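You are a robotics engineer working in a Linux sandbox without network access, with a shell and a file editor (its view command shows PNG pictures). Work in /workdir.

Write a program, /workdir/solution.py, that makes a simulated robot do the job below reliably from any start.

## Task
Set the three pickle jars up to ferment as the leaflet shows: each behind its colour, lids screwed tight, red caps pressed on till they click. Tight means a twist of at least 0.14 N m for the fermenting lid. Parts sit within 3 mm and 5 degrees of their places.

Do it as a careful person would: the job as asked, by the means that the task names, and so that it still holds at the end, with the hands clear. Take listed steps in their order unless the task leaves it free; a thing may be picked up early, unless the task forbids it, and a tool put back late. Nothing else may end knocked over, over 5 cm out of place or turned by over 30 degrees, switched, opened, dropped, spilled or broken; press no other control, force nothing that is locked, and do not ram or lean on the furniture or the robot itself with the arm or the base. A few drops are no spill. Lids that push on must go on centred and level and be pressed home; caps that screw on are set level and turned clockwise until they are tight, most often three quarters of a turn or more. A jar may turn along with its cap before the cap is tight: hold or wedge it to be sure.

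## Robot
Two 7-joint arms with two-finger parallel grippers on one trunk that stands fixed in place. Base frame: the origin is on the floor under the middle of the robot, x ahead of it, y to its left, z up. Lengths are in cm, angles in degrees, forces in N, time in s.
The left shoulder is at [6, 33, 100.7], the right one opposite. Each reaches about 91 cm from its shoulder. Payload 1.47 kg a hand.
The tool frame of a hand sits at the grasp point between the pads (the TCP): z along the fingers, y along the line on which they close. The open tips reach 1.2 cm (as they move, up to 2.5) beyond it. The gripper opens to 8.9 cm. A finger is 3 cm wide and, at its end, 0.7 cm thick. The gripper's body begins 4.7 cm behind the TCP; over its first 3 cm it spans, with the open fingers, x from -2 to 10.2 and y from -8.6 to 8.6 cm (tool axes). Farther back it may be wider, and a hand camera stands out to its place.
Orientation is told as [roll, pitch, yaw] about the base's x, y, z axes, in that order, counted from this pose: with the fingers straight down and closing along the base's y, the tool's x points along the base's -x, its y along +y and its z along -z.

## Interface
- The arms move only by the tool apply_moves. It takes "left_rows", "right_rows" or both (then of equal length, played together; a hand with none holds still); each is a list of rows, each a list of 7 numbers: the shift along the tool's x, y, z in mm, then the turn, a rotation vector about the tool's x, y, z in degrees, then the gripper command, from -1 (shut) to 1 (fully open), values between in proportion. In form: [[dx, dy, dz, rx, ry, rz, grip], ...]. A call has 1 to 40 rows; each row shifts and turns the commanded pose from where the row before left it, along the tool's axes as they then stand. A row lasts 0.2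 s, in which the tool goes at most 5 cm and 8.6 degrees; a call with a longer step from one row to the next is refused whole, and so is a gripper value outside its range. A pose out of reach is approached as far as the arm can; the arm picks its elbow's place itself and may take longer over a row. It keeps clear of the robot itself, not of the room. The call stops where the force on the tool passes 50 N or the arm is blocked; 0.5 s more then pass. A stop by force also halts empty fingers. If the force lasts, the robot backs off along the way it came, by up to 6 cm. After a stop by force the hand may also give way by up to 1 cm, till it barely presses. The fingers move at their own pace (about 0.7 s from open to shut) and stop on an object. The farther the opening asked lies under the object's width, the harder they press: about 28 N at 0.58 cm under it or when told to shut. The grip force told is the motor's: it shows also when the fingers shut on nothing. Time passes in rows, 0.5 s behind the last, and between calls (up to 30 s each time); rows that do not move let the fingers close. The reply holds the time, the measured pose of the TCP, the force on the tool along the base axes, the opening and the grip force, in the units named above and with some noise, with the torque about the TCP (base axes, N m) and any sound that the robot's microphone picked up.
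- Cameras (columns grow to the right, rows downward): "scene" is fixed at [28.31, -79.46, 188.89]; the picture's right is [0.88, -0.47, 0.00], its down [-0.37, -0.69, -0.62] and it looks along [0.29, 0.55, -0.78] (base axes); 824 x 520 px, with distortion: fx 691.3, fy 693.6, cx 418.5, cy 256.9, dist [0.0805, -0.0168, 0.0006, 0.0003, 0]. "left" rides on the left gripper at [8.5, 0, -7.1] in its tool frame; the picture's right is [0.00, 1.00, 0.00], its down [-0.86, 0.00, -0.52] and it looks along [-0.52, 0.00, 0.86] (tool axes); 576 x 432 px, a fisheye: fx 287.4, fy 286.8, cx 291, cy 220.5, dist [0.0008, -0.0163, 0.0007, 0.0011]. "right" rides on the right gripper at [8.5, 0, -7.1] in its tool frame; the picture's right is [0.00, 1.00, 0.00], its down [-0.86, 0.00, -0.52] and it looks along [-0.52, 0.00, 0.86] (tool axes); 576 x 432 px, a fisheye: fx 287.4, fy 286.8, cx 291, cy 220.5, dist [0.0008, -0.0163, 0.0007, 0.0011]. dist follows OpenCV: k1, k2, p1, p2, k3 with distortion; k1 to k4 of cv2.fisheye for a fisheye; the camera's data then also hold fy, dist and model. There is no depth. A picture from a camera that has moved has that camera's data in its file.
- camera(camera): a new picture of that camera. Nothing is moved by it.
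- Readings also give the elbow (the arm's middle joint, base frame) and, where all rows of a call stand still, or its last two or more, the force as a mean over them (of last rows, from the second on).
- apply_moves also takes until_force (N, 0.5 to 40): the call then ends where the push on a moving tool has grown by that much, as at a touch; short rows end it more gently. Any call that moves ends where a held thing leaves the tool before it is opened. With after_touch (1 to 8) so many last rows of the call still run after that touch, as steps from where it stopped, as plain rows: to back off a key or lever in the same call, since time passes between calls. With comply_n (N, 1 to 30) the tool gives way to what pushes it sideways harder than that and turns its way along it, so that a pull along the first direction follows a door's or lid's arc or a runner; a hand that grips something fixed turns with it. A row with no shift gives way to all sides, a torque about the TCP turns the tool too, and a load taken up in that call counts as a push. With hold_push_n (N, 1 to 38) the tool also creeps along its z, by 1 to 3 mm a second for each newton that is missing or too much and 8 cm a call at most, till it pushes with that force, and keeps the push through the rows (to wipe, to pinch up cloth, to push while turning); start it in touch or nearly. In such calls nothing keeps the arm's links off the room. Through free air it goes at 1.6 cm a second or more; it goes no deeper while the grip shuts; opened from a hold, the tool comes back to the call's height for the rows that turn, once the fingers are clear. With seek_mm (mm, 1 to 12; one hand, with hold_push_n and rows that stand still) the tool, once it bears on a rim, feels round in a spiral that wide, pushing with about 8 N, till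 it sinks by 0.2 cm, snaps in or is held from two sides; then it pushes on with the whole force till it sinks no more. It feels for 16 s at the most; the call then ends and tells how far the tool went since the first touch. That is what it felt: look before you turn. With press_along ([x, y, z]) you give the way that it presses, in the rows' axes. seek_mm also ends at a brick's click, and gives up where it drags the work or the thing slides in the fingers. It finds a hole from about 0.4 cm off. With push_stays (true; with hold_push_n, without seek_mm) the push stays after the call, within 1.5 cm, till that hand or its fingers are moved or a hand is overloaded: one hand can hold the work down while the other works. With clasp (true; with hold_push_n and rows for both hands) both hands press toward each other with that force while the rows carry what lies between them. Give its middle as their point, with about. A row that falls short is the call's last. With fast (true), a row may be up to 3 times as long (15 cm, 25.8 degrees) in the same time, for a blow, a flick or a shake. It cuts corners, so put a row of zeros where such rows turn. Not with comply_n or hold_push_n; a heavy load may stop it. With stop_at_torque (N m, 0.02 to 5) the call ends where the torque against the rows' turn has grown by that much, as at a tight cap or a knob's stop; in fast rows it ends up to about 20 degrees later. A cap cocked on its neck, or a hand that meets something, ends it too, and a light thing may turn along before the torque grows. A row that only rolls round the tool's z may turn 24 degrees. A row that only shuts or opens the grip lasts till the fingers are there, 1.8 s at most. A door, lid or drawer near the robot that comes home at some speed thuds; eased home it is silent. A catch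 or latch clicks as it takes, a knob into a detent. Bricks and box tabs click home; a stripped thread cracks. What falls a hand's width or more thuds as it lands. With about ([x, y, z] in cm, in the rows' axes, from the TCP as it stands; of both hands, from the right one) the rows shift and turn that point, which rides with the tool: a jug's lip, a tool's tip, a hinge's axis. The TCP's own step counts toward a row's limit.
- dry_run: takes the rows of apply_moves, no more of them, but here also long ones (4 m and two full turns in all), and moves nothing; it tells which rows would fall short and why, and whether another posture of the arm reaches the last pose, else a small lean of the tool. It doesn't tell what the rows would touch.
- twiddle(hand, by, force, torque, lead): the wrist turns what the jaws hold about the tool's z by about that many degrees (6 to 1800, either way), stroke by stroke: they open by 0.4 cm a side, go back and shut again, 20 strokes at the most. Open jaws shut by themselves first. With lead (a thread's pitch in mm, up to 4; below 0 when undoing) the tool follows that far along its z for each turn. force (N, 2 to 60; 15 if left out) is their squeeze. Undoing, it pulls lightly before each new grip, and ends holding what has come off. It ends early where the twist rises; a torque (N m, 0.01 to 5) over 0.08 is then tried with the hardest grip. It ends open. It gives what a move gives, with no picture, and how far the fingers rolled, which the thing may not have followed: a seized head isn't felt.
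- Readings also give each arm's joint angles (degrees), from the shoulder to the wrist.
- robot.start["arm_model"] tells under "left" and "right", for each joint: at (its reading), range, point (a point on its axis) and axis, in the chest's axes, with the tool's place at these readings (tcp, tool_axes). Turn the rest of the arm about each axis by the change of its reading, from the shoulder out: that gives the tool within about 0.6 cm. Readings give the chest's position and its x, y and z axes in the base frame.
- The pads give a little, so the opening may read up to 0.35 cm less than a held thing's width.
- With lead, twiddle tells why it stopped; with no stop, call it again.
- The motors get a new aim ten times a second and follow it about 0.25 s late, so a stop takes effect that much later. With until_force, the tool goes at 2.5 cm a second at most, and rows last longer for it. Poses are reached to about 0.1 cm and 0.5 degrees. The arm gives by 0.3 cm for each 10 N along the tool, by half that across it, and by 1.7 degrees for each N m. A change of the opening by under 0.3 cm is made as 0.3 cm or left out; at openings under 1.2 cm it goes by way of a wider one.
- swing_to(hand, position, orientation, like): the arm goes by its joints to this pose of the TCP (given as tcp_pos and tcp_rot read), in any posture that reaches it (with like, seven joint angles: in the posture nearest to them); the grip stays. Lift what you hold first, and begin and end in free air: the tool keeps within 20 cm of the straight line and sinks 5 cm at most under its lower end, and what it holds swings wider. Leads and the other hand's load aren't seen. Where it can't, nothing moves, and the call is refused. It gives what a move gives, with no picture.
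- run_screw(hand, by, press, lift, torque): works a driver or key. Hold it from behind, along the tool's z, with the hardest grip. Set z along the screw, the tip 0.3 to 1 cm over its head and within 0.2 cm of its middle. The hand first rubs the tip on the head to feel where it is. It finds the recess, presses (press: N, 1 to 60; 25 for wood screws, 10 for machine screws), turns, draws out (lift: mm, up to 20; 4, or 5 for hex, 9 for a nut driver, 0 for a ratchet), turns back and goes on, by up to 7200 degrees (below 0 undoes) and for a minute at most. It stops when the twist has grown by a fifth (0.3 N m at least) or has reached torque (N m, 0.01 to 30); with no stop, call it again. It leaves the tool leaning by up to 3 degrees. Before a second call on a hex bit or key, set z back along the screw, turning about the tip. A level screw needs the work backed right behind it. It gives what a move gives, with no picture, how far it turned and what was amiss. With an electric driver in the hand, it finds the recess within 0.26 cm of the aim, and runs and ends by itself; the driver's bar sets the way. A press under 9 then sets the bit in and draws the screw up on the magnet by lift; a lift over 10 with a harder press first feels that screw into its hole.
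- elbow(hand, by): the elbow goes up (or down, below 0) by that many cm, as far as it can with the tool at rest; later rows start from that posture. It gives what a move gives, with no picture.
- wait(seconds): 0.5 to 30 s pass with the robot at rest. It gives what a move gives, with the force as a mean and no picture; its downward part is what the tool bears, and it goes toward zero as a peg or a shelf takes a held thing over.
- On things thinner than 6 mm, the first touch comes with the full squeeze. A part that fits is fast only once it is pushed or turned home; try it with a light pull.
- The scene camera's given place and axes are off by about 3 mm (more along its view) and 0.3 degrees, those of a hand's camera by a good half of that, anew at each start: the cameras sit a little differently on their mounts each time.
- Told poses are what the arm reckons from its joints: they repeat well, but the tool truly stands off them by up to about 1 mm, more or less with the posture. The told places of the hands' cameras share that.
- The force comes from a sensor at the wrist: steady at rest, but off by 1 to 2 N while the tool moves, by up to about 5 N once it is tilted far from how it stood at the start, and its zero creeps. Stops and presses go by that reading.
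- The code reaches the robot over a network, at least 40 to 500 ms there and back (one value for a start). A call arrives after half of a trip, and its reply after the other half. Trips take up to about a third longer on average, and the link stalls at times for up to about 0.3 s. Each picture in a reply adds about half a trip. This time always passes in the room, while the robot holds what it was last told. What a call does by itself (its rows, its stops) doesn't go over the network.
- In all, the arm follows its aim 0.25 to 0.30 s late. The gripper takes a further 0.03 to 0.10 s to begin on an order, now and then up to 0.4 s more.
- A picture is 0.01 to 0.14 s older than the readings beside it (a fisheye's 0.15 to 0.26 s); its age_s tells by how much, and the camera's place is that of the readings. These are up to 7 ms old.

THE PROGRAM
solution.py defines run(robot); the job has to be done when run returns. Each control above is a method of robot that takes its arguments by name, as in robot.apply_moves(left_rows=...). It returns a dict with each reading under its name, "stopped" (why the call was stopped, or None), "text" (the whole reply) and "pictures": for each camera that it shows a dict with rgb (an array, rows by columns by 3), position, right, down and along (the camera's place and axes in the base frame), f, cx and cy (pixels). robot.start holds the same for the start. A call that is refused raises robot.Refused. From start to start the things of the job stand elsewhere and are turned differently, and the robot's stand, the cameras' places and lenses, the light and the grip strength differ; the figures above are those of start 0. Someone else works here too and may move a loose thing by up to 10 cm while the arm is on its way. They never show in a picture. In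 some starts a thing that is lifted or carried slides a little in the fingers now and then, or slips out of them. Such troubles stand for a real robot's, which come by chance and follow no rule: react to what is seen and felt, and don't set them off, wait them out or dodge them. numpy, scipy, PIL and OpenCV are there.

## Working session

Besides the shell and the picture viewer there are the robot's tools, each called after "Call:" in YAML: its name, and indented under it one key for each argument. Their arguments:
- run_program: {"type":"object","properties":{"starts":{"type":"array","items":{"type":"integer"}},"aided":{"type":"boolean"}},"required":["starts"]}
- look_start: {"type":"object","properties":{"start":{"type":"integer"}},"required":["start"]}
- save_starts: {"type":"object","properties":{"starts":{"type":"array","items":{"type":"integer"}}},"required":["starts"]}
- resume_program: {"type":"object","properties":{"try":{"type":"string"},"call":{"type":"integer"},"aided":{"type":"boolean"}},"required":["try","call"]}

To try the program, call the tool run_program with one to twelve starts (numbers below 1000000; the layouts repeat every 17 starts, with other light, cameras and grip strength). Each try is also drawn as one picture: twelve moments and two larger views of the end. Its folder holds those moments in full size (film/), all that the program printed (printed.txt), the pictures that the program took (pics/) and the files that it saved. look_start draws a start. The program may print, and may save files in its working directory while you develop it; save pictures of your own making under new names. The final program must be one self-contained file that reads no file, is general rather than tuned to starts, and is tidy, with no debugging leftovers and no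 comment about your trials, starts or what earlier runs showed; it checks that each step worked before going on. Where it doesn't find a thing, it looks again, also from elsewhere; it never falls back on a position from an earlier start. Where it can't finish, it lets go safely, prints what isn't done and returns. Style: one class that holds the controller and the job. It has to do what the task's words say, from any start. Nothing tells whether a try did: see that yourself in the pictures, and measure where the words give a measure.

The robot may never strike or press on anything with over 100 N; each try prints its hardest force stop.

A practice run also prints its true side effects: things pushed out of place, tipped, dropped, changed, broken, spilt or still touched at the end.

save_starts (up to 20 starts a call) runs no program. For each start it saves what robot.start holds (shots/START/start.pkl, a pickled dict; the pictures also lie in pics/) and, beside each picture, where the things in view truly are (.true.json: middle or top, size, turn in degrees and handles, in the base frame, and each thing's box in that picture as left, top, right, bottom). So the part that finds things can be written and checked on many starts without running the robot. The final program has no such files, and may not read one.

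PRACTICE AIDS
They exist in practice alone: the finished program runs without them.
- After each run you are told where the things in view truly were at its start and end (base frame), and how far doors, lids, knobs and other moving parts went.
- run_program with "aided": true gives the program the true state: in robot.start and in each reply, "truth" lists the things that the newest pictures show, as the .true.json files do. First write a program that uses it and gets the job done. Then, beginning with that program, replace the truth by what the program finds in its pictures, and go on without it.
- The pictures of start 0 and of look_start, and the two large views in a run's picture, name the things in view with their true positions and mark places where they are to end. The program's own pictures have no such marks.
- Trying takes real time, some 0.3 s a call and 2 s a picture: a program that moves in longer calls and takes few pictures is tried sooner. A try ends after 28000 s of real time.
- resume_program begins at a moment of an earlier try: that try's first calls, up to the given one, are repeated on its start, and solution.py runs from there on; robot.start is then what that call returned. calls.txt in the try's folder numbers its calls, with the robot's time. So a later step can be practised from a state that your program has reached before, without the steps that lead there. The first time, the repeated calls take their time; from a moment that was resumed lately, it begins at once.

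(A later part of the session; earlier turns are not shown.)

View /workdir/dev/a.png

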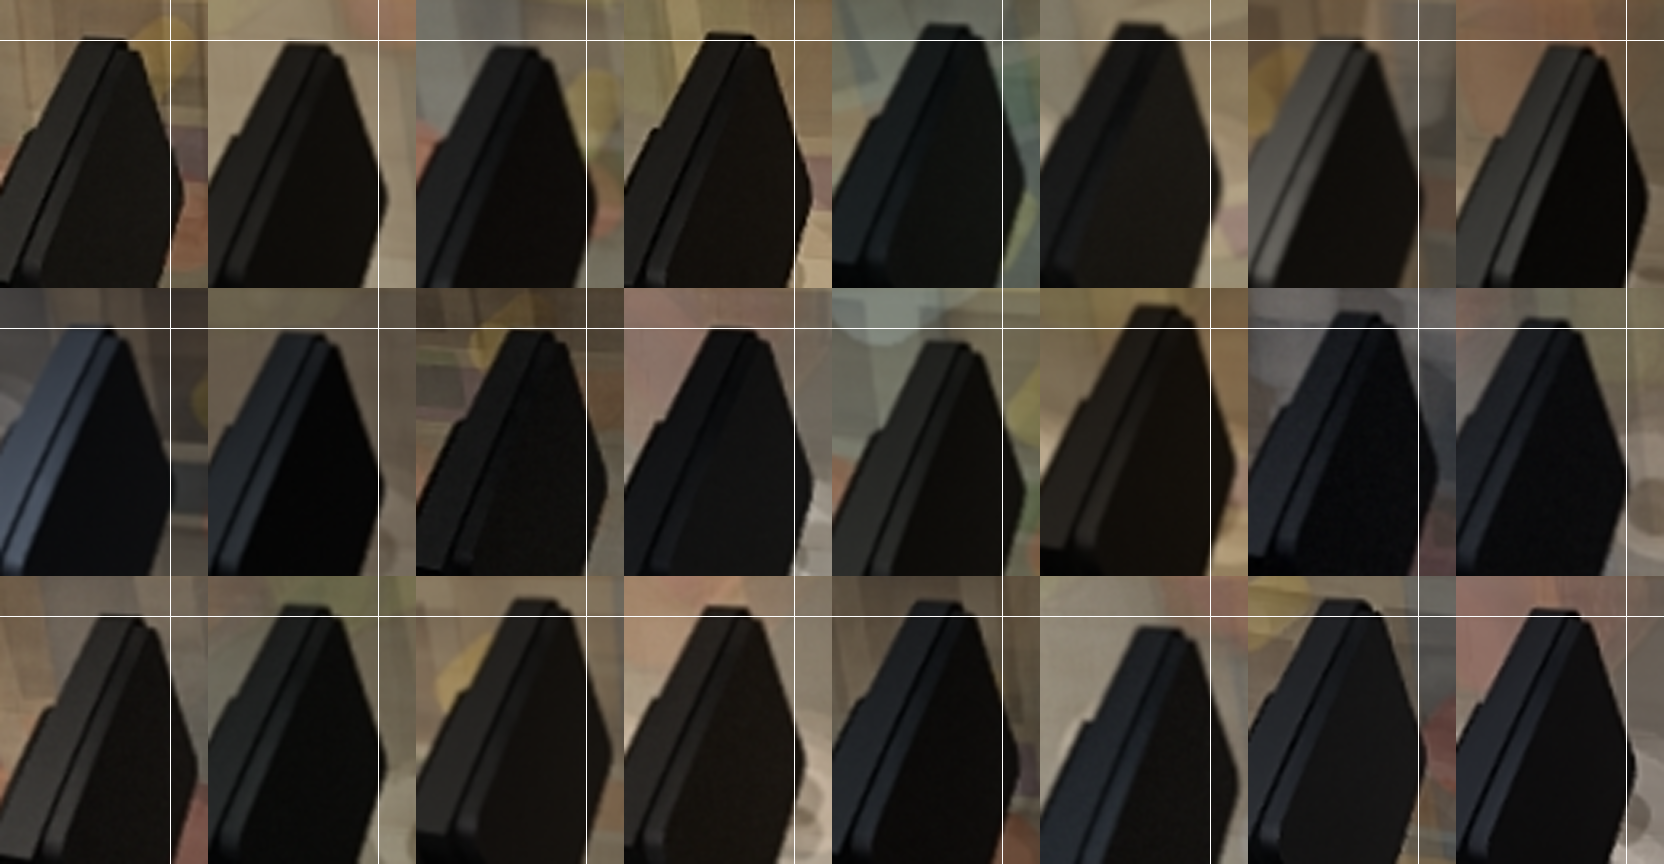

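```bash
cd /workdir && ls && ls dev runs && cat dev/base.py && cat dev/cam.py && cat solution.py
```

```text
dev
pics
runs
shots
solution.py
start0
dev:
a.png
b.png
base.py
c.png
cam.py
m0.png
m1.png
m2.png
m3.png
mont.py
t1.py
truth_list.py

runs:
002_start0
004_start2
005_start12
006_start12
007_start12
008_start12
009_start0
009_start1
009_start10
009_start11
009_start2
009_start3
009_start4
009_start5
009_start6
009_start7
009_start8
009_start9
import numpy as np, cv2, pickle
from scipy.spatial.transform import Rotation as Rot
R0=np.diag([-1.,1.,-1.])
def rot(rpy): return Rot.from_euler('xyz',rpy,degrees=True).as_matrix()@R0
def rpy(R): return Rot.from_matrix(R@R0).as_euler('xyz',degrees=True)
CAM=np.array([8.5,0,-7.1])
class B:
    def __init__(s,robot):
        s.r=robot; s.last=robot.start; s.grip={'left':1.,'right':1.}; s.n=0
    def pose(s,h): return np.array(s.last[h+'_tcp_pos']),rot(s.last[h+'_tcp_rot'])
    def move(s,h,p,R=None,grip=None,v=3.,w=8.,**kw):
        p0,Ra=s.pose(h); p=np.array(p,float); R=Ra if R is None else R
        if grip is not None: s.grip[h]=grip
        rv=Rot.from_matrix(Ra.T@R).as_rotvec()
        n=int(max(1,np.ceil(np.linalg.norm(p-p0)/v),np.ceil(np.degrees(np.linalg.norm(rv))/w)))
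        rows=[];Rc=Ra
        for i in range(n):
            rows.append([*(Rc.T@(p-p0)/n*10),*np.degrees(rv/n),s.grip[h]]); Rc=Rc@Rot.from_rotvec(rv/n).as_matrix()
        for i in range(0,n,40):
            s.last=s.r.apply_moves(**{h+'_rows':[[float(x) for x in r] for r in rows[i:i+40]]},**kw)
            if s.last['stopped']: break
        L=s.last
        print('move',h,np.round(p,2),np.round(rpy(R),1),'->',L[h+'_tcp_pos'],L[h+'_tcp_rot'],'F',L[h+'_contact_force'],'T',L[h+'_ft_torque'],'w',L[h+'_width'],L[h+'_grasp_force'],L['stopped'],L['time'],list(L['pictures']))
        return L
    def cam(s,c):
        L=s.r.camera(camera=c); s.n+=1
        pickle.dump(dict(L,pose={h:s.pose(h) for h in('left','right')}),open(f'cam{s.n:03d}.pkl','wb'))
        return L
def aim(az,tilt,roll=0):
    return Rot.from_euler('ZYZ',[az,-tilt,-roll],degrees=True).as_matrix()@np.diag([1.,-1.,-1.])
def fk(m,q):
    R=np.eye(3);t=np.zeros(3);ax=[];pt=[]
    for i in range(7):
        a=R@np.array(m['axis'][i]);a/=np.linalg.norm(a);p=R@np.array(m['point'][i])+t
        ax.append(a);pt.append(p)
        Q=Rot.from_rotvec(a*np.radians(q[i]-m['at'][i])).as_matrix()
        R=Q@R;t=Q@(t-p)+p
    return R@np.array(m['tcp'])+t,R@np.array(m['tool_axes']).T,np.array(ax),np.array(pt)
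def ik(m,p,R,q):
    q=np.array(q,float);p=np.array(p)-[0,0,100.7]
    for i in range(100):
        pc,Rc,ax,pt=fk(m,q)
        e=np.r_[(p-pc)/30,Rot.from_matrix(R@Rc.T).as_rotvec()]
        J=np.c_[np.cross(ax,pc-pt)/30,ax].T
        dq=J.T@np.linalg.solve(J@J.T+.003*np.eye(6),e)
        q+=np.degrees(dq/max(1,abs(dq).max()/.2))
    return q,np.linalg.norm(e)
def swing(b,h,p,R,like=None):
    kw={} if like is None else dict(like=[float(x) for x in like])
    try:
        L=b.last=b.r.swing_to(hand=h,position=[float(x) for x in p],orientation=[float(x) for x in rpy(R)],**kw)
        print('swing',h,L[h+'_tcp_pos'],L[h+'_tcp_rot'],L[h+'_joint angles'],L[h+'_elbow'],L['stopped'],L['time'])
        return True
    except b.r.Refused as e: print('refused',e)
def home(b):
    for h,sg in (('left',1),('right',-1)):
        p=[60,30*sg,108];R=aim(0,20)
        q,e=ik(b.r.start['arm_model'][h],p,R,[0,-10,0,110,0,50,0]);print(q,e)
        swing(b,h,p,R,q)
def show(tag,L,h):
    extra={k:v for k,v in L.items() if not k.startswith(('left_','right_','chest')) and k not in('text','truth','pictures','time','stopped') and 'joints allow' not in k and 'stopped' not in k}
    print(tag,L[h+'_tcp_pos'],L[h+'_tcp_rot'],'F',L[h+'_contact_force'],'T',L[h+'_ft_torque'],'w',L[h+'_width'],L[h+'_grasp_force'],(L['stopped'] or '')[8:75],L['time'],extra or '')
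def rows(b,h,rs,tag='rows',**kw):
    b.last=b.r.apply_moves(**{h+'_rows':[[float(x) for x in r]+[float(b.grip[h])] for r in rs]},**kw); show(tag,b.last,h); return b.last
Z6=[0]*6
def jaws(b,h,w):
    b.grip[h]=max(-1,min(1,w/4.45-1)); rows(b,h,[Z6],'jaws')
def truth(b,name,near=None):
    T=[t for t in b.last['truth'] if t['name']==name]
    t=T[0] if near is None else min(T,key=lambda t:np.linalg.norm(np.array(t['centre'][:2])-near[:2]))
    print('   TRUTH',name,t['centre'],t['yaw'],t['tilt'],t['foot_top_z']); return np.array(t['centre']),t['yaw']
import builtins
def print(*a): 
    with open('log.txt','a') as f: builtins.print(*a,file=f)
def rel(b,h,d,n=1,tag='rel',**kw):
    R=b.pose(h)[1]; return rows(b,h,[[*(R.T@np.array(d)*10/n),0,0,0]]*n,tag,**kw)
import numpy as np, cv2, pickle, json
def proj(c,P):
    P=np.asarray(P,float);M=np.array([c['right'],c['down'],c['along']]);q=(P-np.array(c['position']))@M.T;k=c['dist']
    if c['model']=='fisheye':
        r=np.hypot(q[...,0],q[...,1])+1e-12;t=np.arctan2(r,q[...,2]);td=t*(1+k[0]*t**2+k[1]*t**4+k[2]*t**6+k[3]*t**8)
        x,y=q[...,0]*td/r,q[...,1]*td/r
    else:
        a,b=q[...,0]/q[...,2],q[...,1]/q[...,2];r2=a*a+b*b;g=1+k[0]*r2+k[1]*r2**2+k[4]*r2**3
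        x=a*g+2*k[2]*a*b+k[3]*(r2+2*a*a);y=b*g+k[2]*(r2+2*b*b)+2*k[3]*a*b
    return np.stack([c['f']*x+c['cx'],c['fy']*y+c['cy']],-1)
def ortho(c,o,u,v,ur,vr,s,step=1,gam=1.):
    U,V=np.meshgrid(np.arange(ur[0],ur[1],1/s),np.arange(vr[0],vr[1],1/s))
    m=proj(c,np.array(o)+U[...,None]*np.array(u)+V[...,None]*np.array(v)).astype(np.float32)
    im=cv2.remap(np.ascontiguousarray(c['rgb'][...,::-1]),m[...,0],m[...,1],cv2.INTER_CUBIC)
    im=(255*(im/255.)**gam).astype(np.uint8);ov=im.copy()
    if step:
      for a in np.arange(np.ceil(ur[0]/step)*step,ur[1],step):
        x=int(round((a-ur[0])*s));cv2.line(ov,(x,0),(x,9999),(0,0,255),1);cv2.putText(im,'%g'%a,(x,12),0,.4,(255,255,0))
      for a in np.arange(np.ceil(vr[0]/step)*step,vr[1],step):
        y=int(round((a-vr[0])*s));cv2.line(ov,(0,y),(9999,y),(0,0,255),1);cv2.putText(im,'%g'%a,(0,y),0,.4,(255,255,0))
    return cv2.addWeighted(im,.75,ov,.25,0)
def survey(run):
    V=[];T={}
    for i in range(1,14):
        d=pickle.load(open(f'runs/{run}/cam{i:03d}.pkl','rb'))
        for t in d['truth']: T[(t['name'],round(t['centre'][0]),round(t['centre'][1]))]=t
        h,c=list(d['pictures'].items())[0]
        if h!='scene': c['hand']=h;c['pose']=d['pose'][h];V.append(c)
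    return V,list(T.values())
def tile(ims,cols):
    ims=list(ims)+[np.zeros_like(ims[0])]*(-len(ims)%cols)
    return np.vstack([np.hstack(ims[i:i+cols]) for i in range(0,len(ims),cols)])
import numpy as np, cv2, pickle
from scipy.spatial.transform import Rotation as Rot
R0=np.diag([-1.,1.,-1.])
def rot(rpy): return Rot.from_euler('xyz',rpy,degrees=True).as_matrix()@R0
def rpy(R): return Rot.from_matrix(R@R0).as_euler('xyz',degrees=True)
CAM=np.array([8.5,0,-7.1])
class B:
    def __init__(s,robot):
        s.r=robot; s.last=robot.start; s.grip={'left':1.,'right':1.}; s.n=0
    def pose(s,h): return np.array(s.last[h+'_tcp_pos']),rot(s.last[h+'_tcp_rot'])
    def move(s,h,p,R=None,grip=None,v=3.,w=8.,**kw):
        p0,Ra=s.pose(h); p=np.array(p,float); R=Ra if R is None else R
        if grip is not None: s.grip[h]=grip
        rv=Rot.from_matrix(Ra.T@R).as_rotvec()
        n=int(max(1,np.ceil(np.linalg.norm(p-p0)/v),np.ceil(np.degrees(np.linalg.norm(rv))/w)))
        rows=[];Rc=Ra
        for i in range(n):
            rows.append([*(Rc.T@(p-p0)/n*10),*np.degrees(rv/n),s.grip[h]]); Rc=Rc@Rot.from_rotvec(rv/n).as_matrix()
        for i in range(0,n,40):
            s.last=s.r.apply_moves(**{h+'_rows':[[float(x) for x in r] for r in rows[i:i+40]]},**kw)
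            if s.last['stopped']: break
        L=s.last
        print('move',h,np.round(p,2),np.round(rpy(R),1),'->',L[h+'_tcp_pos'],L[h+'_tcp_rot'],'F',L[h+'_contact_force'],'T',L[h+'_ft_torque'],'w',L[h+'_width'],L[h+'_grasp_force'],L['stopped'],L['time'],list(L['pictures']))
        return L
    def cam(s,c):
        L=s.r.camera(camera=c); s.n+=1
        pickle.dump(dict(L,pose={h:s.pose(h) for h in('left','right')}),open(f'cam{s.n:03d}.pkl','wb'))
        return L
def aim(az,tilt,roll=0):
    return Rot.from_euler('ZYZ',[az,-tilt,-roll],degrees=True).as_matrix()@np.diag([1.,-1.,-1.])
def fk(m,q):
    R=np.eye(3);t=np.zeros(3);ax=[];pt=[]
    for i in range(7):
        a=R@np.array(m['axis'][i]);a/=np.linalg.norm(a);p=R@np.array(m['point'][i])+t
        ax.append(a);pt.append(p)
        Q=Rot.from_rotvec(a*np.radians(q[i]-m['at'][i])).as_matrix()
        R=Q@R;t=Q@(t-p)+p
    return R@np.array(m['tcp'])+t,R@np.array(m['tool_axes']).T,np.array(ax),np.array(pt)
def ik(m,p,R,q):
    q=np.array(q,float);p=np.array(p)-[0,0,100.7]
    for i in range(100):
        pc,Rc,ax,pt=fk(m,q)
        e=np.r_[(p-pc)/30,Rot.from_matrix(R@Rc.T).as_rotvec()]
        J=np.c_[np.cross(ax,pc-pt)/30,ax].T
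        dq=J.T@np.linalg.solve(J@J.T+.003*np.eye(6),e)
        q+=np.degrees(dq/max(1,abs(dq).max()/.2))
    return q,np.linalg.norm(e)
def swing(b,h,p,R,like=None):
    kw={} if like is None else dict(like=[float(x) for x in like])
    try:
        L=b.last=b.r.swing_to(hand=h,position=[float(x) for x in p],orientation=[float(x) for x in rpy(R)],**kw)
        print('swing',h,L[h+'_tcp_pos'],L[h+'_tcp_rot'],L[h+'_joint angles'],L[h+'_elbow'],L['stopped'],L['time'])
        return True
    except b.r.Refused as e: print('refused',e)
def home(b):
    for h,sg in (('left',1),('right',-1)):
        p=[60,30*sg,108];R=aim(0,20)
        q,e=ik(b.r.start['arm_model'][h],p,R,[0,-10,0,110,0,50,0]);print(q,e)
        swing(b,h,p,R,q)
def show(tag,L,h):
    extra={k:v for k,v in L.items() if not k.startswith(('left_','right_','chest')) and k not in('text','truth','pictures','time','stopped') and 'joints allow' not in k and 'stopped' not in k}
    print(tag,L[h+'_tcp_pos'],L[h+'_tcp_rot'],'F',L[h+'_contact_force'],'T',L[h+'_ft_torque'],'w',L[h+'_width'],L[h+'_grasp_force'],(L['stopped'] or '')[8:75],L['time'],extra or '')
def rows(b,h,rs,tag='rows',**kw):
    b.last=b.r.apply_moves(**{h+'_rows':[[float(x) for x in r]+[float(b.grip[h])] for r in rs]},**kw); show(tag,b.last,h); return b.last
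Z6=[0]*6
def jaws(b,h,w):
    b.grip[h]=max(-1,min(1,w/4.45-1)); rows(b,h,[Z6],'jaws')
def truth(b,name,near=None):
    T=[t for t in b.last['truth'] if t['name']==name]
    t=T[0] if near is None else min(T,key=lambda t:np.linalg.norm(np.array(t['centre'][:2])-near[:2]))
    print('   TRUTH',name,t['centre'],t['yaw'],t['tilt'],t['foot_top_z']); return np.array(t['centre']),t['yaw']
import builtins
def print(*a): 
    with open('log.txt','a') as f: builtins.print(*a,file=f)
def rel(b,h,d,n=1,tag='rel',**kw):
    R=b.pose(h)[1]; return rows(b,h,[[*(R.T@np.array(d)*10/n),0,0,0]]*n,tag,**kw)
def run(robot):
    b=B(robot); home(b)
    for h,ys in (('right',(-4,-22,-40)),('left',(14,32,50))):
        for x,t,Y in ((82,20,ys[::-1]),(57,25,ys)):
            for y in Y:
                R=aim(0,t); b.move(h,np.array([x,y,106])-R@CAM,R,v=4); rows(b,h,[Z6]); b.cam(h)
    b.cam('scene')
```

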